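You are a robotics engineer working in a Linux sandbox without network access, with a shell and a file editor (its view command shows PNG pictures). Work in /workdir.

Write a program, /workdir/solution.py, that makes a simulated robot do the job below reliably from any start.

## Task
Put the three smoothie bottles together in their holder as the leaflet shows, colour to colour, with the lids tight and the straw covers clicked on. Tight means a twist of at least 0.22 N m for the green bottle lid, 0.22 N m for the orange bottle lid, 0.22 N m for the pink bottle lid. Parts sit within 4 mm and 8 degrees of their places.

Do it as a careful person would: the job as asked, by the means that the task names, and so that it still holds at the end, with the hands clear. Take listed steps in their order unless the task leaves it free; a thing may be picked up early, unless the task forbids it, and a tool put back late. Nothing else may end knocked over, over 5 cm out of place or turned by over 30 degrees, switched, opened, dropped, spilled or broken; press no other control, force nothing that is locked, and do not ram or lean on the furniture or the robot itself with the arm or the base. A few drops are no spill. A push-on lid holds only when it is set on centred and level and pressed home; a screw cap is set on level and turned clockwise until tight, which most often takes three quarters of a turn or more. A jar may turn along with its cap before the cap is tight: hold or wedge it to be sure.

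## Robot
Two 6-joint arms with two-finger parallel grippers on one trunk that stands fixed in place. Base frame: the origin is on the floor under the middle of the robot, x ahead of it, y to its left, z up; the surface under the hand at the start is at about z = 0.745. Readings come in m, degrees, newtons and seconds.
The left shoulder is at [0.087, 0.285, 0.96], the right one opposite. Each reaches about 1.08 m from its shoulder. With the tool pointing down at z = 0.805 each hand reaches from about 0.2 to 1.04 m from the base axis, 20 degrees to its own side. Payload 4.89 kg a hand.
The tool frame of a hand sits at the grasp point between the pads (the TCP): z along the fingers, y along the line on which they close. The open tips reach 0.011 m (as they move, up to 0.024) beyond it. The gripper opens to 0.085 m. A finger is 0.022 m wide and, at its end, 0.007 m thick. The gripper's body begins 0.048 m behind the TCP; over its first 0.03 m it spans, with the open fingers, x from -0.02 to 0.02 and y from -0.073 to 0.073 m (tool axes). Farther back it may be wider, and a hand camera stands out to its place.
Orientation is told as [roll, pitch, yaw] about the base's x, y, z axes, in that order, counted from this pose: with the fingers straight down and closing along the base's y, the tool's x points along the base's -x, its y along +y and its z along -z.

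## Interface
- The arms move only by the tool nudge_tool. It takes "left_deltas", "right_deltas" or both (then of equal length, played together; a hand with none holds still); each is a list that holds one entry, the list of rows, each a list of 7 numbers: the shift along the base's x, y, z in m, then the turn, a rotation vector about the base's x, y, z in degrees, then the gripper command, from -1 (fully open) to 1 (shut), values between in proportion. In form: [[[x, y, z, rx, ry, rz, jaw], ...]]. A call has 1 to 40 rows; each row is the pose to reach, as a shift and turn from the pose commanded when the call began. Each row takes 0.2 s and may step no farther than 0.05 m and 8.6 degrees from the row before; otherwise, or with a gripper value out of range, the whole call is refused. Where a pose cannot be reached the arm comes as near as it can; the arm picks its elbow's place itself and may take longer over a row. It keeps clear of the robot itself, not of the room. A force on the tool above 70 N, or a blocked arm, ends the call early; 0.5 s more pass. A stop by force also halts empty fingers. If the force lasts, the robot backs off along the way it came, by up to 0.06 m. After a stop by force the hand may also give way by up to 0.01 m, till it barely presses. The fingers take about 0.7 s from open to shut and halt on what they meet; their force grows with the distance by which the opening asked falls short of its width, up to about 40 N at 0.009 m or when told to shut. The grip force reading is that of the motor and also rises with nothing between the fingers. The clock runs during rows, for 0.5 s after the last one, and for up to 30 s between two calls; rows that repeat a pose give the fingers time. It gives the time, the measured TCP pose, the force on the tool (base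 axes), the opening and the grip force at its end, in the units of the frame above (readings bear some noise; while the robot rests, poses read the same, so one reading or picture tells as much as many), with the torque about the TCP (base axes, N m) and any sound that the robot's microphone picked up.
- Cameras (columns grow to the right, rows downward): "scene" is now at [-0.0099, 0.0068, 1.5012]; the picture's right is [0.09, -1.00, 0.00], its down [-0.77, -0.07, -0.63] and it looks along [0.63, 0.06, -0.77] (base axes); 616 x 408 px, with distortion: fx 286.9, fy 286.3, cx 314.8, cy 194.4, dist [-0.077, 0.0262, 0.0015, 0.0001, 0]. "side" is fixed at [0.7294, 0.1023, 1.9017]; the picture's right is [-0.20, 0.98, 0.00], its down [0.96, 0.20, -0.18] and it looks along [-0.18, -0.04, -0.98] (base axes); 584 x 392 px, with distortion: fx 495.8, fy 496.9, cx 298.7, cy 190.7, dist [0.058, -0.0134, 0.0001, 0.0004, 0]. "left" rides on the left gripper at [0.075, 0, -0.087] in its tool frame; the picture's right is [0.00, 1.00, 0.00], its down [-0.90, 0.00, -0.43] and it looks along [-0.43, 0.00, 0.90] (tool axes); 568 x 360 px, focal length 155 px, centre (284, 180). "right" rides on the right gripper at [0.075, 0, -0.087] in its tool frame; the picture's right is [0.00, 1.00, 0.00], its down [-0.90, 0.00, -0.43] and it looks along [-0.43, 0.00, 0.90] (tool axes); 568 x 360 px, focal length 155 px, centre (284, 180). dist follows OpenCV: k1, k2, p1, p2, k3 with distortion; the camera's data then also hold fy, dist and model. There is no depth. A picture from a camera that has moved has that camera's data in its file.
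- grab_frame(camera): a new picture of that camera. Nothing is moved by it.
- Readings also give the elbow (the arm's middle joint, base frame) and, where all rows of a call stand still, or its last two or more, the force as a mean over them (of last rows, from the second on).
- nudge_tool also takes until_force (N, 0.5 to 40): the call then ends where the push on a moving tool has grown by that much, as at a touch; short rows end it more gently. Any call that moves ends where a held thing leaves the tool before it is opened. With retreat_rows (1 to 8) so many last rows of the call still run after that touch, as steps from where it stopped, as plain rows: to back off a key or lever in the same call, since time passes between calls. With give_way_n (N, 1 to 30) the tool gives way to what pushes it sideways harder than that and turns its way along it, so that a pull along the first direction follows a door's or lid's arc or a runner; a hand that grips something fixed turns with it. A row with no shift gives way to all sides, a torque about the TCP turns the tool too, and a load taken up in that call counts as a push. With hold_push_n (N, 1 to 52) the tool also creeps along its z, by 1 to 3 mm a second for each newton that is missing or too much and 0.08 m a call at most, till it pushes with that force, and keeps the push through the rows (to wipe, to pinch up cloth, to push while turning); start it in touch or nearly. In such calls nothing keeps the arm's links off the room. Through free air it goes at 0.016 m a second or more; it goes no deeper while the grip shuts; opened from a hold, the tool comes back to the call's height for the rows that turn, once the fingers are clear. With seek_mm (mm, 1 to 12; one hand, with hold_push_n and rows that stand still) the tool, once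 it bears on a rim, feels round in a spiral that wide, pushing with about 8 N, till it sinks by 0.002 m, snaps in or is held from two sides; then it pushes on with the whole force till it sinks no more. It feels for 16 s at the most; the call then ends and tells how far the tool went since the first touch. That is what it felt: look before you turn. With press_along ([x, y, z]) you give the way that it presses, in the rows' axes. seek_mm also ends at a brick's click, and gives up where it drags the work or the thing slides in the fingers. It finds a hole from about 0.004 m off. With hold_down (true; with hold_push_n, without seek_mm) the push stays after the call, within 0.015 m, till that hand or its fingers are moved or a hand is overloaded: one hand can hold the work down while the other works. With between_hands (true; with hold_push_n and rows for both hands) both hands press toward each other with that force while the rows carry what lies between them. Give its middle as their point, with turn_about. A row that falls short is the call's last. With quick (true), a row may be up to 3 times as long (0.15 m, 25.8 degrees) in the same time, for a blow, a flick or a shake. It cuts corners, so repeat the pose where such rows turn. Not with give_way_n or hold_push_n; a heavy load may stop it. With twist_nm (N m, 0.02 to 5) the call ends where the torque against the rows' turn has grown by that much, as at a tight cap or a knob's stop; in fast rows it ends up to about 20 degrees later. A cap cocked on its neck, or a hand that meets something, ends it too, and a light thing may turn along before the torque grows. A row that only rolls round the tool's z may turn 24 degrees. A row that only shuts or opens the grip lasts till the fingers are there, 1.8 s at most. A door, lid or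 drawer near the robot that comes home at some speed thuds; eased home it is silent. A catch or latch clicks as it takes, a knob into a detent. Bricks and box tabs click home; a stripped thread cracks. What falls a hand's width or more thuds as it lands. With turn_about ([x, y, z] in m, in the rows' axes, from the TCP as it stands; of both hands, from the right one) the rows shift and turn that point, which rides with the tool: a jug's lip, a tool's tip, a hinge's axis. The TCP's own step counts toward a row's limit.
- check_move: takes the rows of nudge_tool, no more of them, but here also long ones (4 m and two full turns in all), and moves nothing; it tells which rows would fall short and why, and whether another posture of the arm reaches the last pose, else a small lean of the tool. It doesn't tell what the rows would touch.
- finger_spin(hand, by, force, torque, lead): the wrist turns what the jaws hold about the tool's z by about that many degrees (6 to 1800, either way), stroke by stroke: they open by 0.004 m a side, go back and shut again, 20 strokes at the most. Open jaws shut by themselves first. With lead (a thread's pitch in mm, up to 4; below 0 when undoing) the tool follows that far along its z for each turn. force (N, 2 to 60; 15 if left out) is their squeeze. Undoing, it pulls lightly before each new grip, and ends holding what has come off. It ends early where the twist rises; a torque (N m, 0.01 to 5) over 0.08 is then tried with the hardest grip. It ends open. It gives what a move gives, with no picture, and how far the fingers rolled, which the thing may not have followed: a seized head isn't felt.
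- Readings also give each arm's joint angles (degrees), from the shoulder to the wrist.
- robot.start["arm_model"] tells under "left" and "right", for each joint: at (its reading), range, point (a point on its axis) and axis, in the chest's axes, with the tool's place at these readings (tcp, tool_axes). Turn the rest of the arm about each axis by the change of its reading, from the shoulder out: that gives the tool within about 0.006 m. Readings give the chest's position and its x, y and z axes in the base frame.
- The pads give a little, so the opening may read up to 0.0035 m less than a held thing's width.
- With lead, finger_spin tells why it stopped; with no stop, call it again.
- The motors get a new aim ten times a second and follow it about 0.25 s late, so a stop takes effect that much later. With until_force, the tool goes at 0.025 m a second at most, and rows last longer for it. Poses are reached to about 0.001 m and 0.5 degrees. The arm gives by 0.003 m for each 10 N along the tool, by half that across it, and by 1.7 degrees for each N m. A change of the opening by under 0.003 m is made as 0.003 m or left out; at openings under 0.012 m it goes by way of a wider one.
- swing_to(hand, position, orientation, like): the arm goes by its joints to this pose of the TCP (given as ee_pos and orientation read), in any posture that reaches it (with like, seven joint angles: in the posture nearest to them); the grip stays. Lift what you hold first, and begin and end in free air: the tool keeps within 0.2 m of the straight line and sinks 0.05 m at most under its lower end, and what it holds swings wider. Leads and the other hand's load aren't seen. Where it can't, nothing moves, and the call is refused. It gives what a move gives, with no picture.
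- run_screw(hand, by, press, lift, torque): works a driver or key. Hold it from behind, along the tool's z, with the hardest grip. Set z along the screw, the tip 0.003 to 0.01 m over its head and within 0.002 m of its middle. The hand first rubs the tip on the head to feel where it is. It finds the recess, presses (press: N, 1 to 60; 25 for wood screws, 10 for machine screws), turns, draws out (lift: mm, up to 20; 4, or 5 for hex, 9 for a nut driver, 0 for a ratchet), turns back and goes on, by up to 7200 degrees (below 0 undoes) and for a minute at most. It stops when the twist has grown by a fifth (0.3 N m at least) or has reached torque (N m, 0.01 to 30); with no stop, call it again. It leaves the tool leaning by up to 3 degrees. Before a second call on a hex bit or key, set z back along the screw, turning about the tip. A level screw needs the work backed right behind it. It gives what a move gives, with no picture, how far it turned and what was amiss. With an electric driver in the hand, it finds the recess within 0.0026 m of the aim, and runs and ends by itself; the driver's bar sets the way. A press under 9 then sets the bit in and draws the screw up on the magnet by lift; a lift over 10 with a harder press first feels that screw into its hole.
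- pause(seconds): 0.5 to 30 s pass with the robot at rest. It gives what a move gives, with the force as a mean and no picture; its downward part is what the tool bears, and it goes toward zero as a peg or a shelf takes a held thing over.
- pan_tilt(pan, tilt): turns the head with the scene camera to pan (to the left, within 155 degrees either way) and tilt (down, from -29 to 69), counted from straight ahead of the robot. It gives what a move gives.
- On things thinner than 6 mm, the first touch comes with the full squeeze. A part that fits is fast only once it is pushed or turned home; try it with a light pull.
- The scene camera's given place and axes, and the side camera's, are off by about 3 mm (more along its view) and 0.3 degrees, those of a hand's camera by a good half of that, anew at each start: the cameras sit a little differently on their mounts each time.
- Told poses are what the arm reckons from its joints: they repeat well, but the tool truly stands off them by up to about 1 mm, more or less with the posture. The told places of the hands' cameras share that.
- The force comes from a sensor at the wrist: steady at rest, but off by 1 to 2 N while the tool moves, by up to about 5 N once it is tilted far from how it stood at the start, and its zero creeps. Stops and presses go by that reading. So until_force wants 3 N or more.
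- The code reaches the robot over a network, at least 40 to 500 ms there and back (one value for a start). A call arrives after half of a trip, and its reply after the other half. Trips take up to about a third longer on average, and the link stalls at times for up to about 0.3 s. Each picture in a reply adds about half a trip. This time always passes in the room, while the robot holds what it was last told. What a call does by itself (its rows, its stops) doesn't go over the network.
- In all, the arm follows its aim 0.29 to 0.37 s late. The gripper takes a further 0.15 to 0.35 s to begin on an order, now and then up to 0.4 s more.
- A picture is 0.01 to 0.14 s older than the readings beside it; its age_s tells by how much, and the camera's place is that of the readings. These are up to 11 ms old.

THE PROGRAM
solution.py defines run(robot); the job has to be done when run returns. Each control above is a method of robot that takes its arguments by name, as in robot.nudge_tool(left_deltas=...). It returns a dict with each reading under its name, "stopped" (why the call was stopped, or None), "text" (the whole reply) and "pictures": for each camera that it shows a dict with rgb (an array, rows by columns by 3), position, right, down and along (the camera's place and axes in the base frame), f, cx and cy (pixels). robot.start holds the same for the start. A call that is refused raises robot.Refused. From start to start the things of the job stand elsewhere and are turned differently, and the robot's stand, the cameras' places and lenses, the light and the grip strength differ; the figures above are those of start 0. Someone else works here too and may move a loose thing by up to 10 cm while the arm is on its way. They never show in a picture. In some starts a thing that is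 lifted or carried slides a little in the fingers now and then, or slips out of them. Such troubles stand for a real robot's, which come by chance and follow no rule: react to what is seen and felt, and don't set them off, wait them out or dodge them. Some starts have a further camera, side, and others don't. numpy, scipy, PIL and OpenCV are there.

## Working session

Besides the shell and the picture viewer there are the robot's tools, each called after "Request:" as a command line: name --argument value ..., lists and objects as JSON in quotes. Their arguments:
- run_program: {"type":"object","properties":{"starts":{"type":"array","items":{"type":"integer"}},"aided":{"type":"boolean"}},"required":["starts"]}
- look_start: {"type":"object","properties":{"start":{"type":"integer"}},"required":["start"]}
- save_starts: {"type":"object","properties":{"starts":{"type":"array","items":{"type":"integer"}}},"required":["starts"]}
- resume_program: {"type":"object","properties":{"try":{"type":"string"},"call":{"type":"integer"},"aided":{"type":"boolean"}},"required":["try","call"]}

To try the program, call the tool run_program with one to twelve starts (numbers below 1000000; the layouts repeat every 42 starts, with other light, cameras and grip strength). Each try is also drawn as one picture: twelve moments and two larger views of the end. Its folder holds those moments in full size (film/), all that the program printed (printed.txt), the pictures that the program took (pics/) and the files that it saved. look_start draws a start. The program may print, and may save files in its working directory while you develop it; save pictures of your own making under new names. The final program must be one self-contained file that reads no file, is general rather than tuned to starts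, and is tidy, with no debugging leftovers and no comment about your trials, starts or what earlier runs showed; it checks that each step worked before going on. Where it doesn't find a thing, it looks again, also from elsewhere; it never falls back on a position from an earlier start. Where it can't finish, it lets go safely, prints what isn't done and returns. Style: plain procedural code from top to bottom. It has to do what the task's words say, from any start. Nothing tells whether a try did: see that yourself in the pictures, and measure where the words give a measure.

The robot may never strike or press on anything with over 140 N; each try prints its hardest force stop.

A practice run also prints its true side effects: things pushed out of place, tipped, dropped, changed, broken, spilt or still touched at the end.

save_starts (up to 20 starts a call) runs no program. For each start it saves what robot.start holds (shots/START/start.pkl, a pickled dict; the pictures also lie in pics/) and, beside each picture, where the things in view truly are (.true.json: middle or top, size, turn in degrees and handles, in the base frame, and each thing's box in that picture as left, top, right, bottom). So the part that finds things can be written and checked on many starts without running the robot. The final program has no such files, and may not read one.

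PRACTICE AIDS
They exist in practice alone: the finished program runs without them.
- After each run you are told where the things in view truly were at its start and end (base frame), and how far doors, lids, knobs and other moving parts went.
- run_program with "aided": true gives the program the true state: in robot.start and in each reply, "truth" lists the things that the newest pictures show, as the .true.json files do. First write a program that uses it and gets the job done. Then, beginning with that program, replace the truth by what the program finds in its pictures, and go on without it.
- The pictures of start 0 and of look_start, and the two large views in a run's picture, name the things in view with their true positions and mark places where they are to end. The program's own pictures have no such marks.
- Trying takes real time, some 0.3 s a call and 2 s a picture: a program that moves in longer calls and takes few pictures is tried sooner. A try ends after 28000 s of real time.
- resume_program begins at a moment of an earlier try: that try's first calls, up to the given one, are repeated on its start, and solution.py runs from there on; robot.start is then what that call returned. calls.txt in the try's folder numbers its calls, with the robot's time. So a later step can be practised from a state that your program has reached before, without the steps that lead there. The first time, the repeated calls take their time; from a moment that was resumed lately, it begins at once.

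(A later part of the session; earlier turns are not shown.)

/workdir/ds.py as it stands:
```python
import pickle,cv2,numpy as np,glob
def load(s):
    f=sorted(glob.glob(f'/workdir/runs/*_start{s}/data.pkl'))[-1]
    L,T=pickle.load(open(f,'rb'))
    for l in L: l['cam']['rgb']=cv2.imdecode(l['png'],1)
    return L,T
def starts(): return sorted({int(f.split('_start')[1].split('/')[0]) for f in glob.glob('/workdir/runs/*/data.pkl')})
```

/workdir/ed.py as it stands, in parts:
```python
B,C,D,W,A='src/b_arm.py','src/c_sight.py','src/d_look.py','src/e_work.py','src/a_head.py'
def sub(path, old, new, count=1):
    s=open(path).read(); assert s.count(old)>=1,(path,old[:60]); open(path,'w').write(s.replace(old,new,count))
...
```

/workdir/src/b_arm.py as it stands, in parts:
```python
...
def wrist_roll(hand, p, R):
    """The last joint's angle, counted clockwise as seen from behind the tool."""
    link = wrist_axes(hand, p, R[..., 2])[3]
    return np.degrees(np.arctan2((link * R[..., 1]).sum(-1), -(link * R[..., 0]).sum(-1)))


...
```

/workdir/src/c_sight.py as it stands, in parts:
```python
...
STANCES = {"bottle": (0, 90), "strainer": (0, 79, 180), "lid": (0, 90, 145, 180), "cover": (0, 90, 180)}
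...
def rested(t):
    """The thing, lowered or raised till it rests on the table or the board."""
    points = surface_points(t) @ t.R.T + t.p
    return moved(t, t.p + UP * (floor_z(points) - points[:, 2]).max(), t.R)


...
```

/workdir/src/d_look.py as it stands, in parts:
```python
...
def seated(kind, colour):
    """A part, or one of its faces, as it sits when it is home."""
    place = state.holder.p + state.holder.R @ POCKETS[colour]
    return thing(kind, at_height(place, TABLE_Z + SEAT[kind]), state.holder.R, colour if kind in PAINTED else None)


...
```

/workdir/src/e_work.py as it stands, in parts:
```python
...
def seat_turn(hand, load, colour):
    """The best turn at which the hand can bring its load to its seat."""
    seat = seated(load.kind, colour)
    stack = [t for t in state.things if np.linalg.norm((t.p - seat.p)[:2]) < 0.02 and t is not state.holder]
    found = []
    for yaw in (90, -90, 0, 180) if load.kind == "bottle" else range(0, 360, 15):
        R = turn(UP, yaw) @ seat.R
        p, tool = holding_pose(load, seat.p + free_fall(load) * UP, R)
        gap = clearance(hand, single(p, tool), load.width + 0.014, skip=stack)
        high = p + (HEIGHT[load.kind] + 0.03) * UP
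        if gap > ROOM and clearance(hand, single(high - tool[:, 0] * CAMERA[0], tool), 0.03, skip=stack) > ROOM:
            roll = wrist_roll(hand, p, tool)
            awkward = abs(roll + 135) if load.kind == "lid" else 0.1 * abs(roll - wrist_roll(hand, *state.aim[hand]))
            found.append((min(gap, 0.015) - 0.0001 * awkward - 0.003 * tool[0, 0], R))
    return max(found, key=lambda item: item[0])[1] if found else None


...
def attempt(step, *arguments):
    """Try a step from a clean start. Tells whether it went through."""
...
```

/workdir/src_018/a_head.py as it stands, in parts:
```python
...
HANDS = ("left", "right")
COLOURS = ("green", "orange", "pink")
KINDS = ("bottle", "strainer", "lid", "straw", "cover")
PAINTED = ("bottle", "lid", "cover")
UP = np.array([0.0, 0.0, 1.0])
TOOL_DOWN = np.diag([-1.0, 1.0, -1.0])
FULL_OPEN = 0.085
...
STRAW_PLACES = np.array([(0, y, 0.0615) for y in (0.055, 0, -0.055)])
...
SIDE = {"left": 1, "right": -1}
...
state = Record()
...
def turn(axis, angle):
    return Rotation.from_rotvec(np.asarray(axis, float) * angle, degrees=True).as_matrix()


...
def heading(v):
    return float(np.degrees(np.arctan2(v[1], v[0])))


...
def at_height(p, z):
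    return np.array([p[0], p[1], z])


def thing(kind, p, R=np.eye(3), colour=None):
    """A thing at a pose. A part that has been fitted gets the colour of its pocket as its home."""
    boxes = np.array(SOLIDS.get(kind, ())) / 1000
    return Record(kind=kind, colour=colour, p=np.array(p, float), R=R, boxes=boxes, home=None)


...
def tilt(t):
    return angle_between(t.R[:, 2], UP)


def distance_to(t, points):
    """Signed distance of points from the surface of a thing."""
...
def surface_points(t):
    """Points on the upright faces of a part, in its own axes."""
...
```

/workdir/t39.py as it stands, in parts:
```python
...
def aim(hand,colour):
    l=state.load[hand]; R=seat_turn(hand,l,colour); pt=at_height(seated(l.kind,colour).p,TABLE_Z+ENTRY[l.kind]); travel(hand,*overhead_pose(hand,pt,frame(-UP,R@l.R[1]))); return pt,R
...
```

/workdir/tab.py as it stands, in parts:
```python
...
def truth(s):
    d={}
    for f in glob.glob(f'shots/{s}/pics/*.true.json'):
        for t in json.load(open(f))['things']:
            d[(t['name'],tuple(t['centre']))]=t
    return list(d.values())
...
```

```bash
cd /workdir; sed -n 380,720p src/e_work.py; cat src/dev_log.py src/dev_release.py build.py ed.py
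```

```text
    t = let_go(hand)
    t.p = rested(t).p


def holding(hand):
    return state.load[hand] and reading(hand, "opening") > 0.003


def put_away(hand):
    """Set down whatever the hand still holds, at worst right where it is, and bring the hand into free air."""
    if holding(hand):
        t = held_thing(hand)
        leans = () if t.kind == "straw" else (0, LYING[t.kind])
        rests = (resting_pose(hand, t, state.load[hand], state.aim[hand], lean) for lean in leans)
        try:
            set_down(hand, *next(filter(None, rests), state.taken_from))
        except Setback:
            if holding(hand):
                feel_down(hand, 0.3)
                let_go(hand)
    if state.load[hand]:
        note("LOST", state.load[hand].kind, held_thing(hand).p.round(3))
        state.load[hand], state.lost = None, True
    if clearance(hand, single(*state.aim[hand]), state.jaw[hand]) < 0.015:
        rise(hand, 0.06)
    state.jaw[hand] = FULL_OPEN


# ---------------------------------------------------------------- fitting

# How high over the table the rim is that a part goes into or over.
ENTRY = {"bottle": 0.062, "strainer": 0.141, "lid": 0.149, "straw": 0.166, "cover": 0.189}
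# How far over its seat a part may be when a light push takes it no farther.
SLACK = {"bottle": 0.012, "strainer": 0.009, "lid": 0.011, "straw": 0.012, "cover": 0.008}
# Where a part is tried, in mm along the tool's x and y, one after the other.
PECKS = [(0, 0), (1.5, 0), (-1.5, 0), (0, 1.4), (0, -1.4), (3, 0), (-3, 0), (1.5, 1.5), (-1.5, -1.5),
         (1.5, -1.5), (-1.5, 1.5), (4.5, 0), (-4.5, 0), (0, 2.8), (0, -2.8), (6.5, 0), (-6.5, 0)]
THREAD = 550  # how far a lid turns from set on to tight
PITCH = 0.004
TIGHT = 0.35  # N m
PUSH = 20  # N on a lid while it is turned
GIVE = 0.0005  # how far the arm is strained for each newton of push


def aim(hand, colour):
    """Look at the seat from straight above. Gives its middle and the turn for the held part."""
    load = state.load[hand]
    for _ in range(3):
        R = seat_turn(hand, load, colour)
        if R is None:
            raise Setback(f"the {hand} hand has no room at the {colour} pocket")
        face = seated(top_face(colour), colour)
        tool = frame(-UP, R @ load.R[1])
        travel(hand, *overhead_pose(hand, at_height(face.p, TABLE_Z + ENTRY[load.kind]), tool))
        view = take_view(hand)
        check_load(hand, view)
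        if follow_holder([view], False):
            fit = refine(seated(face.kind, colour), [view], (0.002, 0.002, 0), (0, 0, face.kind == "pocket"))
            note("aim", load.kind, fit.p.round(4), round(fit.share, 2), ((fit.p - face.p) * 1000).round(1), round(heading(fit.R[:, 0]) - heading(face.R[:, 0]), 1))
            if plainness(fit) > 0.7 and np.linalg.norm(fit.p - face.p) < 0.006:
                return fit.p, fit.R @ face.R.T @ R
        spots = state.holder.p + corners((0.07,), (-0.06, 0.06), (0,))
        follow_holder([view] + [view for spot in spots for view in look_from_above(hand, spot, 0)], True)
    raise Setback(f"the seat for the {load.kind} is not to be seen")


def bring_over(hand, p, R):
    """Bring the held part's lower end to a point, and make good what the arm is off by."""
    load = state.load[hand]
    half = HEIGHT[load.kind] / 2
    go_straight(hand, *holding_pose(load, p + half * UP, R))
    for _ in range(2):
        t = held_thing(hand)
        miss = (p - t.p + half * t.R[:, 2]) * (1, 1, 0)
        if np.linalg.norm(miss) < 0.0005:
            return
        go_straight(hand, state.aim[hand][0] + 0.7 * miss)


def lower_in(hand, middle, R):
    """Lower the held part into its seat, trying round about if it meets a rim."""
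    load = state.load[hand]
    start = at_height(middle, TABLE_Z + ENTRY[load.kind] + 0.006)
    seat_z = TABLE_Z + SEAT[load.kind] + free_fall(load)
    tool = frame(-UP, R @ load.R[1])
    travel(hand, *over_seat(load, middle, R))
    if load.kind != "cover":
        check_load(hand, take_view(hand))
    for x, y in PECKS:
        bring_over(hand, start + tool @ (x, y, 0) / 1000, R)
        check_grip(hand)
        depth = held_thing(hand).p[2] - seat_z
        touched = feel_down(hand, depth + 0.004, ((0, 0.011), (depth - SLACK[load.kind], 1)))
        check_grip(hand)
        over = held_thing(hand).p[2] - seat_z
        note("lowered", load.kind, (x, y), touched, round(over * 1000, 1), reading(hand, "ft_force"))
        if over < SLACK[load.kind]:
            return
        rise(hand, depth - over)
    raise Setback(f"the {load.kind} does not go in")


def press(hand, force, angles, **options):
    """Press down while the tool rolls clockwise through these angles. Gives how far it rolled."""
    axis = state.aim[hand][1][:, 2]
    before = wrist_roll(hand, *tool_pose(hand))
    send(hand, [(0, 0, 0, *(axis * a)) for a in angles], hold_push_n=force, **options)
    state.aim[hand] = tool_pose(hand)
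    note("press", force, round(wrist_roll(hand, *tool_pose(hand)) - before), round(held_thing(hand).p[2], 4), reading(hand, "ft_force"), reading(hand, "ft_torque"))
    return wrist_roll(hand, *state.aim[hand]) - before


def ease_off(hand):
    push = reading(hand, "ft_force")[2]
    if push > 4:
        rise(hand, GIVE * push)


def grip_anew(hand, middle, turned, roll):
    """Let go of a lid that has been turned so far, roll the wrist to a new angle and grip it again."""
    load = state.load[hand]
    ease_off(hand)
    set_jaws(hand, load.width + 0.010)
    rise(hand, 0.002)
    height = TABLE_Z + SEAT["lid"] + max(THREAD - turned, 0) / 360 * PITCH
    p = at_height(middle, height + GRIP["lid"][0] - GRIP["lid"][1] + tip_reach(load.width))
    now = wrist_roll(hand, *state.aim[hand])
    go_straight(hand, p, rolled_frame(hand, p, -UP, now))
    angles = np.linspace(0, np.clip(roll - now, -240, 240), 13)[1:]
    p, R = state.aim[hand]
    send(hand, [(0, 0, 0, *(R[:, 2] * a)) for a in angles])
    state.aim[hand] = p, turn(R[:, 2], angles[-1]) @ R
    set_jaws(hand, 0)
    load.p, load.R = np.array([0, 0, p[2] - height]), TOOL_DOWN
    check_grip(hand)


def tighten(hand, zero):
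    """Turn the lid on in small steps. Tells whether it comes to bear the twist at a standstill."""
    for _ in range(10):
        press(hand, PUSH, (0, 0, 2, 2, 2))
        if reading(hand, "ft_torque")[2] - zero > TIGHT:
            return True
    return False


def screw_on(hand, middle, turned):
    """Turn a lid down stroke by stroke and tighten it. The push keeps the holder from turning along."""
    zero = reading(hand, "ft_torque")[2]
    for _ in range(8):
        if wrist_roll(hand, *state.aim[hand]) > 90:
            grip_anew(hand, middle, turned, -140)
        roll = wrist_roll(hand, *state.aim[hand])
        angles = [0]
        while angles[-1] < min(230, 130 - roll):
            angles.append(angles[-1] + (4 if abs(turned + angles[-1] - THREAD) < 30 else 12))
        turned += press(hand, PUSH, angles, twist_nm=0.15)
        check_grip(hand)
        if "torque" in str(state.reply["stopped"]):
            if turned < THREAD / 2:
                press(hand, 3, np.linspace(0, max(-165 - wrist_roll(hand, *state.aim[hand]), -240), 21))
                raise Setback("the lid is cocked")
            if tighten(hand, zero):
                return
    raise Setback("the lid finds no thread")


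def click_on(hand):
    """Press the cover home. Tells whether it was heard to click."""
    for force in (20, 32):
        press(hand, force, [0] * 10)
        if state.clicked:
            break
    return state.clicked


def mark_fitted(t, colour):
    seat = seated(t.kind, colour)
    t.p, t.R, t.home = seat.p, seat.R, colour


def shows_on_seat(face, views, shift, swing):
    """Whether the views show the face of a seated part where it should be. A straw has play in its lid."""
    straw = face.kind == "straw end"
    fit = refine(face, views, shift * np.array([1, 1, not straw]), 0 if straw else swing)
    note("at seat", face.kind, len(views), ((fit.p - face.p) * 1000).round(1), round(tilt(fit), 1), round(fit.share, 2))
    return plainness(fit) > 1 and np.linalg.norm(fit.p - face.p) < (0.007 if straw else 0.0045) and tilt(fit) < 8


def look_at_seat(hand, kind, colour):
    """Look from all round whether a part is on its seat. Gives that and the views."""
    views = views_round(hand, seated(FACE[kind], colour))
    if not views:
        raise Setback(f"the {colour} pocket can't be seen from two sides")
    follow_holder(views, True)
    return shows_on_seat(seated(FACE[kind], colour), views, 0.003, 4), views


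def finish(hand, colour, middle, turned=0):
    """Fasten the held part on its seat and let go. Unless it was felt or heard to go home, look if it has."""
    load = state.load[hand]
    try:
        if load.kind == "lid":
            screw_on(hand, middle, turned)
        if load.kind == "lid" or load.kind == "cover" and click_on(hand):
            load.home = colour
    finally:
        ease_off(hand)
        t = let_go(hand)
    face = seated(FACE[t.kind], colour)
    face.p[:2] = middle[:2]
    if not (t.home or t.kind != "cover" and shows_on_seat(face, [take_view(hand)], (0.003, 0.003, 0), 0)
            or look_at_seat(hand, t.kind, colour)[0]):
        raise Setback(f"the {t.kind} does not sit in its place")
    mark_fitted(t, colour)


def on_seat(t, colour):
    miss = t.p - seated(t.kind, colour).p
    return np.linalg.norm(miss[:2]) < 0.005 and -0.004 < miss[2] < SLACK[t.kind] and tilt(t) < 8


def next_step(t, colour):
    """Fit a part if it can be taken from above, or else bring it nearer to that."""
    for hand in HANDS if 2 * t.p[1] + state.holder.p[1] > 0 else HANDS[::-1]:
        park(other_hand(hand))
        if not study(hand, t):
            continue
        if colour and on_seat(t, colour) and t.kind not in ("lid", "cover"):
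            return mark_fitted(t, colour)
        state.clicked = False
        grasp = plan_fit(hand, t, colour) if colour else None
        if grasp and on_seat(t, colour):
            grip(hand, t, grasp)
            return finish(hand, colour, t.p, max(THREAD - (t.p[2] - TABLE_Z - SEAT["lid"]) / PITCH * 360, 0))
        if grasp:
            take(hand, t, grasp)
            middle, R = aim(hand, colour)
            lower_in(hand, middle, R)
            return finish(hand, colour, middle)
        plan = plan_shift(hand, t)
        if plan:
            take(hand, t, plan[0])
            return set_down(hand, *plan[1])
    raise Setback(f"there is no room to take the {t.kind}")


# ---------------------------------------------------------------- the job

def survey():
    find_holder()
    views = overview(0, 0)
    find_furniture(views)
    find_parts(views, missing())


def search_again(kind, colour):
    """Look over the table anew, from other places, and on and round the seat of the part whose turn it is."""
    count = state.searches = state.searches + 1
    doubted = state.doubted if count % 3 else ()
    views = overview((0, 70, -70)[count % 3], (0.04, -0.04)[count % 2])
    follow_holder(views, True)
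    keep_track(views, loose())
    state.lost = False
    t = seated(kind, colour)
    if (kind, t.colour) in missing():
        hand = HANDS[int(t.p[1] < 0)]
        park(other_hand(hand))
        there, close_views = look_at_seat(hand, kind, colour)
        views += close_views
        if there:
            state.things.append(t)
            t.home = None if kind in ("lid", "cover") else colour
    for search in (candidates, perched_candidates):
        find_parts(views, missing(), doubted, search)
    if not (loose(kind, colour) or t.home):
        raise Setback(f"a {kind} is not to be found")


def advance(kind, colour):
    """Do the next thing that brings a part of this kind to the pocket of this colour."""
    seat = seated(kind, colour)
    if state.lost or not loose(kind, colour):
        search_again(kind, colour)
    else:
        next_step(min(loose(kind, colour), key=lambda t: np.linalg.norm(t.p - seat.p)), colour)


def attempt(step, *arguments):
    """Try a step from a clean start. Tells whether it went through."""
    try:
        for hand in HANDS:
            put_away(hand)
        step(*arguments)
        return True
    except Setback as setback:
        note("SETBACK", step.__name__, *[a for a in arguments if isinstance(a, str)], setback, "|", state.reply["stopped"])
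        return False


def assemble(last, trouble):
    """Fit all parts up to those of one kind, in order, turning to the pocket that has given least trouble."""
    while True:
        steps = [(kind, colour) for kind, colour in product(KINDS[:KINDS.index(last) + 1], COLOURS)
                 if not fitted(kind, colour) and all(trouble[other, colour] < 10 for other in KINDS)]
        if not steps:
            break
        step = min(steps, key=lambda step: (KINDS.index(step[0]), trouble[step] // 3))
        state.strictness = max(1 - 0.08 * trouble[step], 0.6)
        trouble[step] += 0.4 if attempt(advance, *step) else 1
    state.strictness = 1.0


def make_room(kind):
    """Take the parts for later steps away from where they would be hemmed in."""
    for t in loose():
        if (t.kind in KINDS[KINDS.index(kind) + 1:] and t.kind != "straw" and any(t is other for other in state.things)
                and distance_to(state.holder, t.p) < 0.15 and hemmed_in(t)):
            note("hemmed in", t.kind, t.colour)
            attempt(next_step, t, None)


def run(robot):
    wake(robot)
    if not any(attempt(survey) for _ in range(2)):
        print("Nothing is done: the holder was not found.")
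        return
    for hand in HANDS[::-1]:
        any(attempt(calibrate, hand) for _ in range(3))
    trouble = dict.fromkeys(product(KINDS, COLOURS), 0)
    for kind in KINDS:
        make_room(kind)
        assemble(kind, trouble)
    for hand in HANDS:
        attempt(park, hand)
    for kind in KINDS:
        for colour in COLOURS:
            if not fitted(kind, colour):
                print(f"Not done: the {kind} at the {colour} pocket.")
import pickle, time, traceback
_LOG=[]; _out=[]; _calls=[0]
def note(*a):
    _out.append('%4d %6.1f '%(_calls[0],state.reply['t'])+' '.join(map(str,a)))
class _Robot:
    def __init__(s,r): s.r=r; s.start=r.start; s.Refused=r.Refused
    def __getattr__(s,n):
        def call(**k):
            _calls[0]+=1
            r=getattr(s.r,n)(**k)
            extra=[l for l in r['text'].split('\n') if not l.startswith(('left_','right_','t:','chest','head','left joints','right joints')) and 'changed by as much' not in l] if n!='grab_frame' else []
            if extra: note('  text',extra)
            if n=='grab_frame':
                h=k['camera']; c=r['pictures'][h]
                if h in HANDS: _LOG.append(dict(call=_calls[0],tag=[f.name for f in traceback.extract_stack()[-6:-1]],hand=h,pose=tool_pose(h),opening=reading(h,'opening'),truth=r.get('truth'),load=state.load[h],shift=state.camera_shift[h].copy(),cam={k:v for k,v in c.items() if k!='rgb'},png=cv2.imencode('.png',c['rgb'])[1]))
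            return r
        return call
_STATES={}; _attempt=attempt
def attempt(step,*a):
    _STATES[_calls[0]]=pickle.dumps({k:v for k,v in vars(state).items() if k not in('robot','reply')})
    note('>',step.__name__,*[x for x in a if isinstance(x,str)])
    return _attempt(step,*a)
_run=run
def run(robot):
    try: _run(_Robot(robot))
    except Exception: _out.append(traceback.format_exc())
    finally:
        open('log.txt','w').write('\n'.join(_out)+'\n')
        pickle.dump((_LOG,state.things),open('views.pkl','wb'))
        pickle.dump(_STATES,open('states.pkl','wb'))
        print('fitted',sum(bool(t.home) for t in state.things),'setbacks',sum('SETBACK' in l for l in _out),'CRASH' if 'Traceback' in _out[-1] else '','cpu %d'%time.process_time())
_follow=follow; _R=Record(rng=None,count={})
import sys as _sys
def follow(hand,path,**k):
    load=state.load[hand]
    if _R.rng is None: _R.rng=np.random.default_rng(int(abs(state.robot.start['left_ee_pos'][1])*1e5)+SEED)
    if load and _sys._getframe(1).f_code.co_name=='travel' and _R.count.get(load.kind,0)<LIMIT[load.kind] and _R.rng.random()<CHANCE[load.kind]:
        _R.count[load.kind]=_R.count.get(load.kind,0)+1
        n=_R.rng.integers(1,len(path[0])+1)
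        if _follow(hand,(path[0][:n],path[1][:n])): return True
        note('RELEASE',load.kind,held_thing(hand).p.round(3),round(tilt(held_thing(hand))))
        set_jaws(hand,load.width+.012); set_jaws(hand,0)
        return True
    return _follow(hand,path,**k)
SEED=0
LIMIT=dict(bottle=1,strainer=1,lid=1,straw=2,cover=2)
CHANCE=dict(bottle=.2,strainer=.25,lid=.25,straw=.4,cover=.25)
import sys
# usage: build.py file1 file2 ... (in src/, without .py) -> solution.py
parts=[open(f'src/{n}.py').read().strip('\n') for n in sys.argv[1:]]
open('solution.py','w').write('\n\n\n'.join(parts)+'\n')
compile(open('solution.py').read(),'solution.py','exec')
B,C,D,W,A='src/b_arm.py','src/c_sight.py','src/d_look.py','src/e_work.py','src/a_head.py'
def sub(path, old, new, count=1):
    s=open(path).read(); assert s.count(old)>=1,(path,old[:60]); open(path,'w').write(s.replace(old,new,count))
def between(path,a,b,new):
    s=open(path).read(); i=s.index(a); j=s.index(b,i+1); open(path,'w').write(s[:i]+new+s[j:])
```

```bash
cd /workdir; cat t39.py; cat sv.py; cat t6.py; grep -n "RELEASE\|SETBACK\|LOST\|found\|studied strainer" runs/021_start91/log.txt | head -60
```

```text
# offline planner test on all layouts, random headings: t6.py seed starts...
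import os; os.environ['OMP_NUM_THREADS']='1'; os.environ['OPENBLAS_NUM_THREADS']='1'
import sys,time,collections; from tab import truth
for n in ('a_head','b_arm','c_sight','d_look','e_work'): exec(compile(open(f'/workdir/src/{n}.py').read(),n,'exec'))
def note(*a):
    if a[0] in('SETBACK','hemmed in'): out.append(' '.join(map(str,a[:-2] if a[0]=='SETBACK' else a)))
def kind_of(n): return 'cover' if 'cover' in n else 'lid' if 'lid' in n else 'bottle' if 'smoothie' in n else 'strainer' if 'insert' in n else 'straw' if 'steel' in n else None
def follow(hand,path,**k): state.aim[hand]=path[0][-1],path[1][-1]; return False
def tool_pose(hand): return state.aim[hand]
def take_view(hand): return 1
def rise(hand,h,w=UP): state.aim[hand]=state.aim[hand][0]+h*w,state.aim[hand][1]
def set_jaws(hand,o): state.jaw[hand]=o
def reading(hand,n): return state.load[hand].width if state.load[hand] else 0
def study(hand,t): return bool(views_round(hand,t))
def take(hand,t,g):
    roomy=clearance(hand,stretch(hand,(g.hover+.1*UP,g.R),(g.hover,g.R),.01),FULL_OPEN)>.008 and way_to(hand,g.hover,g.R)
    state.jaw[hand]=FULL_OPEN if roomy else g.opening; travel(hand,g.hover,g.R); forget(t); state.load[hand]=g.load; state.jaw[hand]=0; state.aim[hand]=g.p+lift_for(t)*UP,g.R; state.taken_from=g.p,g.R; out.append('%d/%.0f'%(angle_between(g.load.R[:,2],-UP),free_fall(g.load)*1000)) if t.kind=='straw' and tilt(t)>8 else 0
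def set_down(hand,p,R):
    travel(hand,p+.025*UP,R); state.aim[hand]=p,R; w=state.load[hand].width; t=let_go(hand); b=believed(t); t.p,t.R=b.p,b.R; steps[t.uid]+='S' if tilt(t)<8 else 'R' if w==WIDTH[t.kind] or w==.034 else 'E'
def aim(hand,colour):
    l=state.load[hand]; R=seat_turn(hand,l,colour); pt=at_height(seated(l.kind,colour).p,TABLE_Z+ENTRY[l.kind]); travel(hand,*overhead_pose(hand,pt,frame(-UP,R@l.R[1]))); return pt,R
def lower_in(hand,pt,R):
    l=state.load[hand]; travel(hand,*holding_pose(l,pt+(HEIGHT[l.kind]/2+.034)*UP,R)); state.aim[hand]=holding_pose(l,at_height(pt,TABLE_Z+SEAT[l.kind]+free_fall(l)),R)
def finish(hand,colour,m,turned=0): t=let_go(hand); mark_fitted(t,colour); steps[t.uid]+='F'
def search_again(*a): raise Setback('search')

rng=np.random.default_rng(int(sys.argv[1])); mode=sys.argv[3]; ok=0; N=int(sys.argv[2])
for n in range(N):
    T=truth(rng.integers(42)); H=at_height(np.mean([t['centre'] for t in T if 'steel' in t['name']],0)-[.145,0,0],0)
    state.aim={h:(np.array([.42,SIDE[h]*.52,1.1]),TOOL_DOWN) for h in HANDS}; state.load={h:None for h in HANDS}; state.jaw={h:FULL_OPEN for h in HANDS}
    state.holder=thing('holder',H+[0,0,.782]); state.board=thing('board',H+[.045,0,.751]); state.lost=False; state.caution=.025; state.strictness=1; state.reply={'stopped':None}
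    state.stand=thing('stand',H+[.145,0,.7795]); k=rng.integers(3); colour=COLOURS[k]
    state.things=[thing("robot",(0,0,0)),state.holder,state.board,state.stand,thing("wall", H+(0,-0.88, 1)),thing("wall", H+(0.70,0,1), turn(UP, 90)),thing('leaflet',H+[.35,0,.8775])]
    for kind in KINDS[:4]:
        for c in COLOURS[:k if kind=='straw' else 3]:
            t=seated(kind,c); t.home=c; state.things.append(t)
    for pl in STRAW_PLACES[k+1:]:
        t=thing('straw',state.stand.p+pl); t.home='x'; state.things.append(t)
    while True:
        if mode=='far': o=rested(thing(rng.choice(['cover','lid','strainer']),H+(rng.uniform(.25,.6),rng.uniform(-.7,.7),0),turn(UP,rng.uniform(0,360))@turn((0,1,0),90),colour))
        else: o=rested(thing('straw',H+(rng.uniform(-.15,.25),rng.uniform(-.25,.25),0),turn(UP,rng.uniform(0,360))@turn((0,1,0),90 if mode=='flat' else rng.uniform(10,80))))
        if mode=='gap': o=rested(thing('straw',H+(rng.uniform(.04,.125),rng.uniform(-.15,.15),0),turn(UP,rng.uniform(0,360))@turn((0,1,0),90)))
        P=surface_points(o)@o.R.T+o.p; pen=min(distance_to(b,P).min() for b in state.things if b is not state.board)
        if pen>-.001 and (mode!='lean' or pen<.002) and P[:,0].min()>H[0]-.16: break
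    o.uid='x'; state.things.append(o); out=[]; steps=collections.defaultdict(str); t0=time.time()
    info=[]
    if 0:
      for h in HANDS:
        G=sorted(with_room(h,o,straw_grasps(o)),key=lambda g:-g.worth)
        info.append((len(G),''.join('r' if not route(h,state.aim[h],(g.hover,g.R),g.opening) else 's' if seat_turn(h,g.load,colour) is None else '+' for g in G[:14])))
    for i in range(4):
        r=attempt(next_step,[t for t in state.things if getattr(t,'uid',0)][0],colour)
        if not r or 'F' in steps['x']: break
    ok+=r
    if not r or len(steps['x'])>1: print(steps['x'],r,H[:2].round(2),o.kind,(o.p-H).round(3),round(tilt(o)),round(heading(o.R[:,2])),colour,out,'%.0fs'%(time.time()-t0),flush=True)
print(ok,N)
# offline access to the solution's functions
import os; os.environ['OMP_NUM_THREADS']='1'; os.environ['OPENBLAS_NUM_THREADS']='1'
from ds import *
import time
for n in ('a_head','b_arm','c_sight'): exec(compile(open(f'/workdir/src/{n}.py').read(),n,'exec'))
cv2.setNumThreads(1)
def fresh(T=None):
    state.camera_shift={h:np.zeros(3) for h in HANDS}; state.table=(.4,-.6),(.9,.6); state.looks={}; state.wood={h:np.array([.35,.45]) for h in HANDS}; state.things=[]
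    if T:
        H=np.mean([t['centre'] for t in T if 'steel' in t['name']],0)-[.145,0,0]; state.table=(H[0]-.15,H[1]-.8),(H[0]+.55,H[1]+.8); state.board=thing('board',at_height(H,.751)+[.045,0,0]); state.things=[thing('leaflet',t['centre'],turn(UP,t['yaw']+90)) for t in T if 'leaflet' in t['name']]; return at_height(H,.782)
def mv(l):
    v=make_view(l['hand'],l['cam'],l['pose'],l['opening']); v.rgb=l['cam']['rgb']; return v
def kind_of(n): return 'cover' if 'cover' in n else 'lid' if 'lid' in n else 'bottle' if 'smoothie' in n else 'strainer' if 'insert' in n else 'straw' if 'steel' in n else None
def draw(v,things,im=None,s=1):
    im=cv2.resize(v.rgb[:,:,::-1],None,fx=s,fy=s,interpolation=cv2.INTER_CUBIC) if im is None else im
    for t in things:
        m=looks(t.kind,t.colour)
        for pts,f in zip(m.points,m.facings):
            P=pts@t.R.T+t.p
            if f.any() and (t.R@f)@(v.p-P.mean(0))<0: continue
            q=((project(v,P)+.5)*s-.5)*16
            cv2.polylines(im,[cv2.convexHull(q.astype(np.int32))],True,(255,255,0),1,cv2.LINE_AA,4)
    return im
def crop(v,things,p,r=.05,size=200):
    c=project(v,p); k=size/(2*r*v.f/np.linalg.norm(p-v.p)); im=draw(v,things,s=k)
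    return cv2.getRectSubPix(im,(size,size),tuple(map(float,(c+.5)*k)))
def run_views(d):
    L,things=pickle.load(open(f'/workdir/runs/{d}/views.pkl','rb'))
    fresh(); 
    for t in things:
        if t.kind=='board': state.board=t; state.table=t.p[:2]+(-.215,-.78),t.p[:2]+(.455,.78)
        if t.kind=='leaflet': state.leaflet=t; state.things=[t]
        if t.kind=='holder': state.holder=t
    return L,things
def rv(l):
    l['cam']['rgb']=cv2.imdecode(l['png'],1); state.camera_shift[l['hand']]=l['shift']; return mv(l)
# offline planner test on all layouts, random headings: t6.py seed starts...
import os; os.environ['OMP_NUM_THREADS']='1'; os.environ['OPENBLAS_NUM_THREADS']='1'
import sys,time,collections; from tab import truth
for n in ('a_head','b_arm','c_sight','d_look','e_work'): exec(compile(open(f'/workdir/src/{n}.py').read(),n,'exec'))
def note(*a):
    if a[0] in('SETBACK','hemmed in'): out.append(' '.join(map(str,a[:-2] if a[0]=='SETBACK' else a)))
def kind_of(n): return 'cover' if 'cover' in n else 'lid' if 'lid' in n else 'bottle' if 'smoothie' in n else 'strainer' if 'insert' in n else 'straw' if 'steel' in n else None
def follow(hand,path,**k): state.aim[hand]=path[0][-1],path[1][-1]; return False
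def tool_pose(hand): return state.aim[hand]
def take_view(hand): return 1
def rise(hand,h,w=UP): state.aim[hand]=state.aim[hand][0]+h*w,state.aim[hand][1]
def set_jaws(hand,o): state.jaw[hand]=o
def reading(hand,n): return state.load[hand].width if state.load[hand] else 0
def study(hand,t): return bool(views_round(hand,t))
def take(hand,t,g):
    roomy=clearance(hand,stretch(hand,(g.hover+.1*UP,g.R),(g.hover,g.R),.01),FULL_OPEN)>.008 and way_to(hand,g.hover,g.R)
    state.jaw[hand]=FULL_OPEN if roomy else g.opening; travel(hand,g.hover,g.R); forget(t); state.load[hand]=g.load; state.jaw[hand]=0; state.aim[hand]=g.p+lift_for(t)*UP,g.R; state.taken_from=g.p,g.R; out.append('%d/%.0f'%(angle_between(g.load.R[:,2],-UP),free_fall(g.load)*1000)) if t.kind=='straw' and tilt(t)>8 else 0
def set_down(hand,p,R):
    travel(hand,p+.025*UP,R); state.aim[hand]=p,R; w=state.load[hand].width; t=let_go(hand); b=believed(t); t.p,t.R=b.p,b.R; steps[t.uid]+='S' if tilt(t)<8 else 'R' if w==WIDTH[t.kind] or w==.034 else 'E'
def aim(hand,colour):
    l=state.load[hand]; R=seat_turn(hand,l,colour); pt=at_height(seated(l.kind,colour).p,TABLE_Z+ENTRY[l.kind]); travel(hand,*overhead_pose(hand,pt,frame(-UP,R@l.R[1]))); return pt,R
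def lower_in(hand,pt,R):
    l=state.load[hand]; travel(hand,*holding_pose(l,pt+(HEIGHT[l.kind]/2+.034)*UP,R)); state.aim[hand]=holding_pose(l,at_height(pt,TABLE_Z+SEAT[l.kind]+free_fall(l)),R)
def finish(hand,colour,m,turned=0): t=let_go(hand); mark_fitted(t,colour); steps[t.uid]+='F'
def search_again(*a): raise Setback('search')
seed=int(sys.argv[1]); C=collections.Counter()
for s in map(int,sys.argv[2:]):
    rng=np.random.default_rng(s+100*seed); T=truth(s); H=at_height(np.mean([t['centre'] for t in T if 'steel' in t['name']],0)-[.145,0,0],0)
    state.aim={h:(np.array([.42,SIDE[h]*.52,1.1]),TOOL_DOWN) for h in HANDS}; state.load={h:None for h in HANDS}; state.jaw={h:FULL_OPEN for h in HANDS}
    state.holder=thing('holder',H+[0,0,.782]); state.stand=None; state.board=thing('board',H+[.045,0,.751]); state.lost=False; state.caution=.025; state.strictness=1; state.reply={'stopped':None}
    base=[thing("robot",(0,0,0)),state.holder,state.board,thing('stand',H+[.145,0,.7795]),thing("wall", H+(0,-0.88, 1)),thing("wall", H+(0.70,0,1), turn(UP, 90))]
    parts=[]; steps=collections.defaultdict(str)
    for t in T:
        k=kind_of(t['name'])
        if not k: continue
        c=t['name'].split()[0]; c=c if c in COLOURS else None
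        best=None
        if os.environ.get('FLIP') and k in('cover','strainer','lid') and rng.random()<.5: t['tilt']=rng.choice([90,145,145,180]) if k=='lid' else 180
        for i in range(60):
            o=thing(k,t['centre'],turn(UP,t['yaw'] if t['tilt']==0 else rng.uniform(0,360))@turn((0,1,0),t['tilt']),c)
            o=o if k=='straw' else rested(o)
            P=surface_points(o)@o.R.T+o.p; pen=min(distance_to(b,P).min() for b in base+parts) if k!='straw' else 0
            if best is None or pen>best[0]: best=pen,o
            if pen>-.001: break
        best[1].uid=f"{k} {c} {(best[1].p-H).round(3)[:2]} tilt {t['tilt']}"; parts.append(best[1])
    lf=[t for t in T if 'leaflet' in t['name']]
    for i in range(200):
        L=thing('leaflet',lf[0]['centre'],turn(UP,lf[0]['yaw']+90)) if lf else thing('leaflet',H+[rng.uniform(.33,.37),rng.uniform(-.1,.1),.8775],turn(UP,rng.uniform(-6,6)))
        if min(distance_to(L,surface_points(o)@o.R.T+o.p).min() for o in parts)>.012: break
    state.things=base+[L]+parts; t0=time.time(); out=[]; uids=[p.uid for p in parts]
    trouble=dict.fromkeys(product(KINDS,COLOURS),0)
    for kind in KINDS: make_room(kind); assemble(kind,trouble)
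    for u in uids: C[u.split()[0]+' '+steps[u]]+=1
    odd=[u+' '+steps[u] for u in uids if steps[u] not in('F','SF','RSF','ESF','RRSF') and (steps[u] or any(u.split()[0] in o for o in out))]
    if odd or out or len(uids)<15 or time.time()-t0>40: print(s,len(uids),'H',H[:2].round(2),odd,dict(collections.Counter(out)),'%.0fs'%(time.time()-t0),flush=True)
print(sorted(C.items()))
2:  20   30.4 found bottle orange [0.854 0.377 0.774] 89 0.46 candidates
3:  20   30.4 found strainer None [0.725 0.254 0.774] 8 0.66 candidates
4:  20   30.4 found bottle green [ 0.694 -0.119  0.819] 0 0.42 candidates
5:  20   30.4 found strainer None [0.485 0.342 0.772] 0 0.61 candidates
6:  20   30.4 found bottle pink [0.614 0.26  0.819] 0 0.4 candidates
7:  20   30.4 found cover pink [ 0.752 -0.234  0.771] 92 0.71 candidates
8:  20   30.4 found cover green [ 0.586 -0.389  0.759] 88 0.7 candidates
9:  20   30.4 found cover orange [ 0.648 -0.045  0.772] 86 0.61 candidates
10:  20   30.4 found lid green [ 0.471 -0.303  0.775] 0 0.75 candidates
11:  20   30.4 found lid pink [ 0.61  -0.214  0.775] 0 0.74 candidates
12:  20   30.4 found strainer None [0.551 0.429 0.767] 93 0.44 candidates
13:  20   30.4 found lid orange [ 0.423 -0.151  0.77 ] 15 0.58 candidates
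46: 116  260.2 SETBACK advance bottle orange the bottle has slipped | None
48: 117  264.0 RELEASE bottle [0.744 0.462 0.855] 0
51: 140  300.9 found bottle orange [0.742 0.462 0.807] 0 0.45 candidates
77: 214  440.0 studied strainer None left 4 [0.7254 0.2534 0.772 ] 0 0.69 dz 0.3
87: 239  483.9 studied strainer None left 4 [0.4874 0.3404 0.772 ] 0 0.68 dz 0.3
90: 247  499.2 RELEASE strainer [0.598 0.079 0.947] 0
91: 249  502.8 SETBACK advance strainer orange the left arm was stopped on its way | None
93: 249  502.8 LOST strainer [0.598 0.079 0.947]
97: 275  548.9 found strainer None [0.649 0.043 0.774] 175 0.61 candidates
99: 283  570.6 studied strainer None left 4 [0.6491 0.0434 0.7728] 178 0.52 dz 0.5
100: 292  593.6 studied strainer None right 4 [0.6479 0.0425 0.7723] 179 0.54 dz 2.8
101: 292  593.6 SETBACK advance strainer orange there is no room to take the strainer | None
103: 301  615.8 studied strainer None left 4 [0.6485 0.0435 0.7724] 179 0.56 dz 0.9
104: 310  638.0 studied strainer None right 4 [0.6476 0.0423 0.7724] 179 0.51 dz 3.0
105: 310  638.0 SETBACK advance strainer orange there is no room to take the strainer | None
107: 319  660.8 studied strainer None left 4 [0.6486 0.0431 0.7727] 178 0.52 dz 0.2
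108: 328  683.4 studied strainer None right 4 [0.6478 0.0421 0.7723] 179 0.56 dz 2.5
109: 328  683.4 SETBACK advance strainer pink there is no room to take the strainer | None
111: 337  704.8 studied strainer None left 4 [0.6487 0.0432 0.7724] 179 0.53 dz 0.8
112: 346  727.6 studied strainer None right 4 [0.6478 0.0421 0.7724] 179 0.52 dz 2.1
113: 346  727.6 SETBACK advance strainer pink there is no room to take the strainer | None
115: 355  749.8 studied strainer None left 4 [0.6489 0.0432 0.773 ] 177 0.56 dz 0.5
116: 364  773.1 studied strainer None right 4 [0.6479 0.0424 0.7725] 179 0.55 dz 2.0
117: 364  773.1 SETBACK advance strainer pink there is no room to take the strainer | None
119: 373  794.4 studied strainer None left 4 [0.6489 0.0433 0.7724] 179 0.56 dz 1.4
120: 382  816.4 studied strainer None right 4 [0.6481 0.0426 0.7725] 179 0.55 dz 2.2
121: 382  816.4 SETBACK advance strainer orange there is no room to take the strainer | None
123: 391  838.9 studied strainer None left 4 [0.6487 0.0433 0.7724] 179 0.55 dz 1.6
124: 400  859.9 studied strainer None right 4 [0.6484 0.0424 0.7729] 177 0.53 dz 1.8
125: 400  859.9 SETBACK advance strainer orange there is no room to take the strainer | None
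127: 409  882.6 studied strainer None left 4 [0.6489 0.0435 0.7723] 179 0.54 dz 1.6
128: 418  905.5 studied strainer None right 4 [0.6478 0.0423 0.7724] 179 0.52 dz 2.3
129: 418  905.5 SETBACK advance strainer orange there is no room to take the strainer | None
131: 427  927.5 studied strainer None left 4 [0.649  0.0434 0.7736] 175 0.55 dz 0.3
132: 436  950.2 studied strainer None right 4 [0.6479 0.0423 0.7723] 179 0.54 dz 2.1
133: 436  950.2 SETBACK advance strainer pink there is no room to take the strainer | None
135: 445  971.7 studied strainer None left 4 [0.6483 0.043  0.773 ] 177 0.53 dz 0.8
136: 454  994.5 studied strainer None right 4 [0.648  0.0421 0.7729] 177 0.53 dz 2.1
137: 454  994.5 SETBACK advance strainer pink there is no room to take the strainer | None
139: 463 1016.9 studied strainer None left 4 [0.6488 0.0436 0.7732] 177 0.56 dz 0.6
140: 472 1038.6 studied strainer None right 4 [0.6482 0.0426 0.7727] 178 0.56 dz 1.8
141: 472 1038.6 SETBACK advance strainer pink there is no room to take the strainer | None
143: 481 1062.0 studied strainer None left 4 [0.6489 0.0435 0.7725] 179 0.54 dz 1.0
144: 490 1084.2 studied strainer None right 4 [0.6479 0.0423 0.7727] 178 0.56 dz 2.5
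145: 490 1084.2 SETBACK advance strainer orange there is no room to take the strainer | None
147: 499 1106.8 studied strainer None left 4 [0.6488 0.0434 0.7723] 179 0.55 dz 1.7
148: 508 1129.1 studied strainer None right 4 [0.6478 0.0426 0.7723] 179 0.54 dz 2.8
149: 508 1129.1 SETBACK advance strainer orange there is no room to take the strainer | None
```

```bash
cd /workdir; python - <<'E'
exec(open('/workdir/ed.py').read())
sub(W,"""            roll = wrist_roll(hand, p, tool)
            awkward = abs(roll + 135) if load.kind == "lid" else 0.1 * abs(roll - wrist_roll(hand, *state.aim[hand]))
            found.append((min(gap, 0.015) - 0.0001 * awkward - 0.003 * tool[0, 0], R))""",
"""            roll = abs(wrist_roll(hand, p, tool) - wrist_roll(hand, *state.aim[hand]))
            found.append((min(gap, 0.015) - 1e-5 * roll - 0.003 * tool[0, 0], R))""")
s=open('t39.py').read()
i=s.index('rng=np.random')
s=s[:i]+'''
rng=np.random.default_rng(int(sys.argv[1])); kind=sys.argv[3]; straws=int(sys.argv[4]); ok=0; N=int(sys.argv[2]); C=collections.Counter()
for n in range(N):
    T=truth(rng.integers(42)); H=at_height(np.mean([t['centre'] for t in T if 'steel' in t['name']],0)-[.145,0,0],0)
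    state.aim={h:(np.array([.42,SIDE[h]*.52,1.1]),TOOL_DOWN) for h in HANDS}; state.load={h:None for h in HANDS}; state.jaw={h:FULL_OPEN for h in HANDS}
    state.holder=thing('holder',H+[0,0,.782]); state.board=thing('board',H+[.045,0,.751]); state.lost=False; state.caution=.025; state.strictness=1; state.reply={'stopped':None}
    state.stand=thing('stand',H+[.145,0,.7795]); k=rng.integers(3); colour=COLOURS[k]
    state.things=[thing("robot",(0,0,0)),state.holder,state.board,state.stand,thing("wall", H+(0,-0.88, 1)),thing("wall", H+(0.70,0,1), turn(UP, 90)),thing('leaflet',H+[.35,0,.8775])]
    for kk in KINDS[:KINDS.index(kind)+1]:
        for c in COLOURS[:k if kk==kind else 3]:
            t=seated(kk,c); t.home=c; state.things.append(t)
    if straws and kind!='cover':
      for i,pl in enumerate(STRAW_PLACES):
        t=thing('straw',state.stand.p+pl); t.uid=i; state.things.append(t)
    lean=rng.choice(STANCES[kind])
    for _ in range(1000):
        o=rested(thing(kind,H+(rng.uniform(.04,.125),rng.uniform(-.15,.15),0),turn(UP,rng.uniform(0,360))@turn((0,1,0),lean),colour if kind in PAINTED else None))
        P=surface_points(o)@o.R.T+o.p; pen=min(distance_to(b,P).min() for b in state.things if b is not state.board)
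        if pen>-.001: break
    o.uid='x'; state.things.append(o); out=[]; steps=collections.defaultdict(str); t0=time.time()
    for i in range(9):
        r=attempt(advance,kind,colour)
        if not r or 'F' in steps['x']: break
    r='F' in steps['x']
    C[lean,r]+=1
    if not r or len(steps)>1: print(dict(steps),r,H[:2].round(2),o.kind,(o.p-H).round(3),round(tilt(o)),round(heading(o.R[:,2])),colour,out,'%.0fs'%(time.time()-t0),flush=True)
print(kind,straws,sorted(C.items()))
'''
open('t41.py','w').write(s)
E
(timeout 500 python t41.py 1 30 strainer 1 > /tmp/a.txt; timeout 200 python t41.py 1 30 strainer 0 > /tmp/a2.txt) & (timeout 400 python t41.py 1 30 lid 1 > /tmp/b.txt;  timeout 170 python t41.py 1 30 lid 0 > /tmp/b2.txt); wait; cut -c1-170 /tmp/a.txt /tmp/a2.txt /tmp/b.txt /tmp/b2.txt
```

```text
{'x': ''} False [ 0.46 -0.03] strainer [ 0.064 -0.004  0.772] 180 -7 green ['SETBACK advance strainer green there is no room to take the strainer'] 1s
{'x': ''} False [0.56 0.07] strainer [ 0.09  -0.072  0.777] 79 -58 pink ['SETBACK advance strainer pink there is no room to take the strainer'] 1s
{'x': ''} False [ 0.46 -0.03] strainer [0.102 0.046 0.777] 79 155 pink ['SETBACK advance strainer pink there is no room to take the strainer'] 1s
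{'x': ''} False [ 0.56 -0.08] strainer [0.079 0.026 0.777] 79 -58 orange ['SETBACK advance strainer orange there is no room to take the strainer'] 1s
{'x': ''} False [ 0.46 -0.08] strainer [ 0.071 -0.015  0.772] 180 132 pink ['SETBACK advance strainer pink there is no room to take the strainer'] 0s
{'x': ''} False [ 0.56 -0.03] strainer [ 0.064 -0.056  0.772] 0 0 green ['SETBACK advance strainer green there is no room to take the strainer'] 1s
{'x': ''} False [0.46 0.07] strainer [0.099 0.    0.777] 79 28 pink ['SETBACK advance strainer pink there is no room to take the strainer'] 1s
{'x': ''} False [0.41 0.07] strainer [0.065 0.081 0.777] 79 -171 orange ['SETBACK advance strainer orange there is no room to take the strainer'] 1s
{'x': ''} False [0.46 0.02] strainer [0.093 0.058 0.772] 180 -172 pink ['SETBACK advance strainer pink there is no room to take the strainer'] 1s
strainer 1 [((np.int64(0), False), 1), ((np.int64(0), True), 5), ((np.int64(79), False), 5), ((np.int64(79), True), 6), ((np.int64(180), False), 3), ((np.int64(180), True
strainer 0 [((np.int64(0), True), 6), ((np.int64(79), True), 11), ((np.int64(180), True), 13)]
{'x': ''} False [0.61 0.12] lid [0.068 0.087 0.777] 145 109 orange ['SETBACK advance lid orange there is no room to take the lid'] 0s
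{'x': ''} False [ 0.46 -0.03] lid [ 0.064 -0.004  0.775] 180 -7 green ['SETBACK advance lid green there is no room to take the lid'] 1s
{'x': ''} False [ 0.51 -0.08] lid [ 0.104 -0.106  0.777] 145 -65 orange ['SETBACK advance lid orange there is no room to take the lid'] 0s
{'x': ''} False [0.56 0.07] lid [0.095 0.066 0.775] 180 -59 green ['SETBACK advance lid green there is no room to take the lid'] 1s
{'x': ''} False [0.51 0.02] lid [0.069 0.013 0.783] 90 71 orange ['SETBACK advance lid orange there is no room to take the lid'] 1s
{'x': ''} False [ 0.61 -0.08] lid [ 0.072 -0.024  0.775] 0 0 pink ['SETBACK advance lid pink there is no room to take the lid'] 0s
{'x': ''} False [0.41 0.02] lid [ 0.084 -0.057  0.775] 180 142 green ['SETBACK advance lid green there is no room to take the lid'] 1s
{'x': ''} False [0.46 0.07] lid [ 0.072 -0.036  0.775] 180 -179 orange ['SETBACK advance lid orange there is no room to take the lid'] 1s
{'x': ''} False [0.51 0.02] lid [ 0.091 -0.064  0.775] 0 0 pink ['SETBACK advance lid pink there is no room to take the lid'] 1s
lid 1 [((np.int64(0), False), 2), ((np.int64(0), True), 3), ((np.int64(90), False), 1), ((np.int64(90), True), 7), ((np.int64(145), False), 2), ((np.int64(145), True), 3)
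{'x': ''} False [0.61 0.12] lid [0.068 0.087 0.777] 145 109 orange ['SETBACK advance lid orange there is no room to take the lid'] 0s
{'x': ''} False [ 0.51 -0.08] lid [ 0.104 -0.106  0.777] 145 -65 orange ['SETBACK advance lid orange there is no room to take the lid'] 0s
lid 0 [((np.int64(0), True), 5), ((np.int64(90), True), 8), ((np.int64(145), False), 2), ((np.int64(145), True), 3), ((np.int64(180), True), 12)]
```

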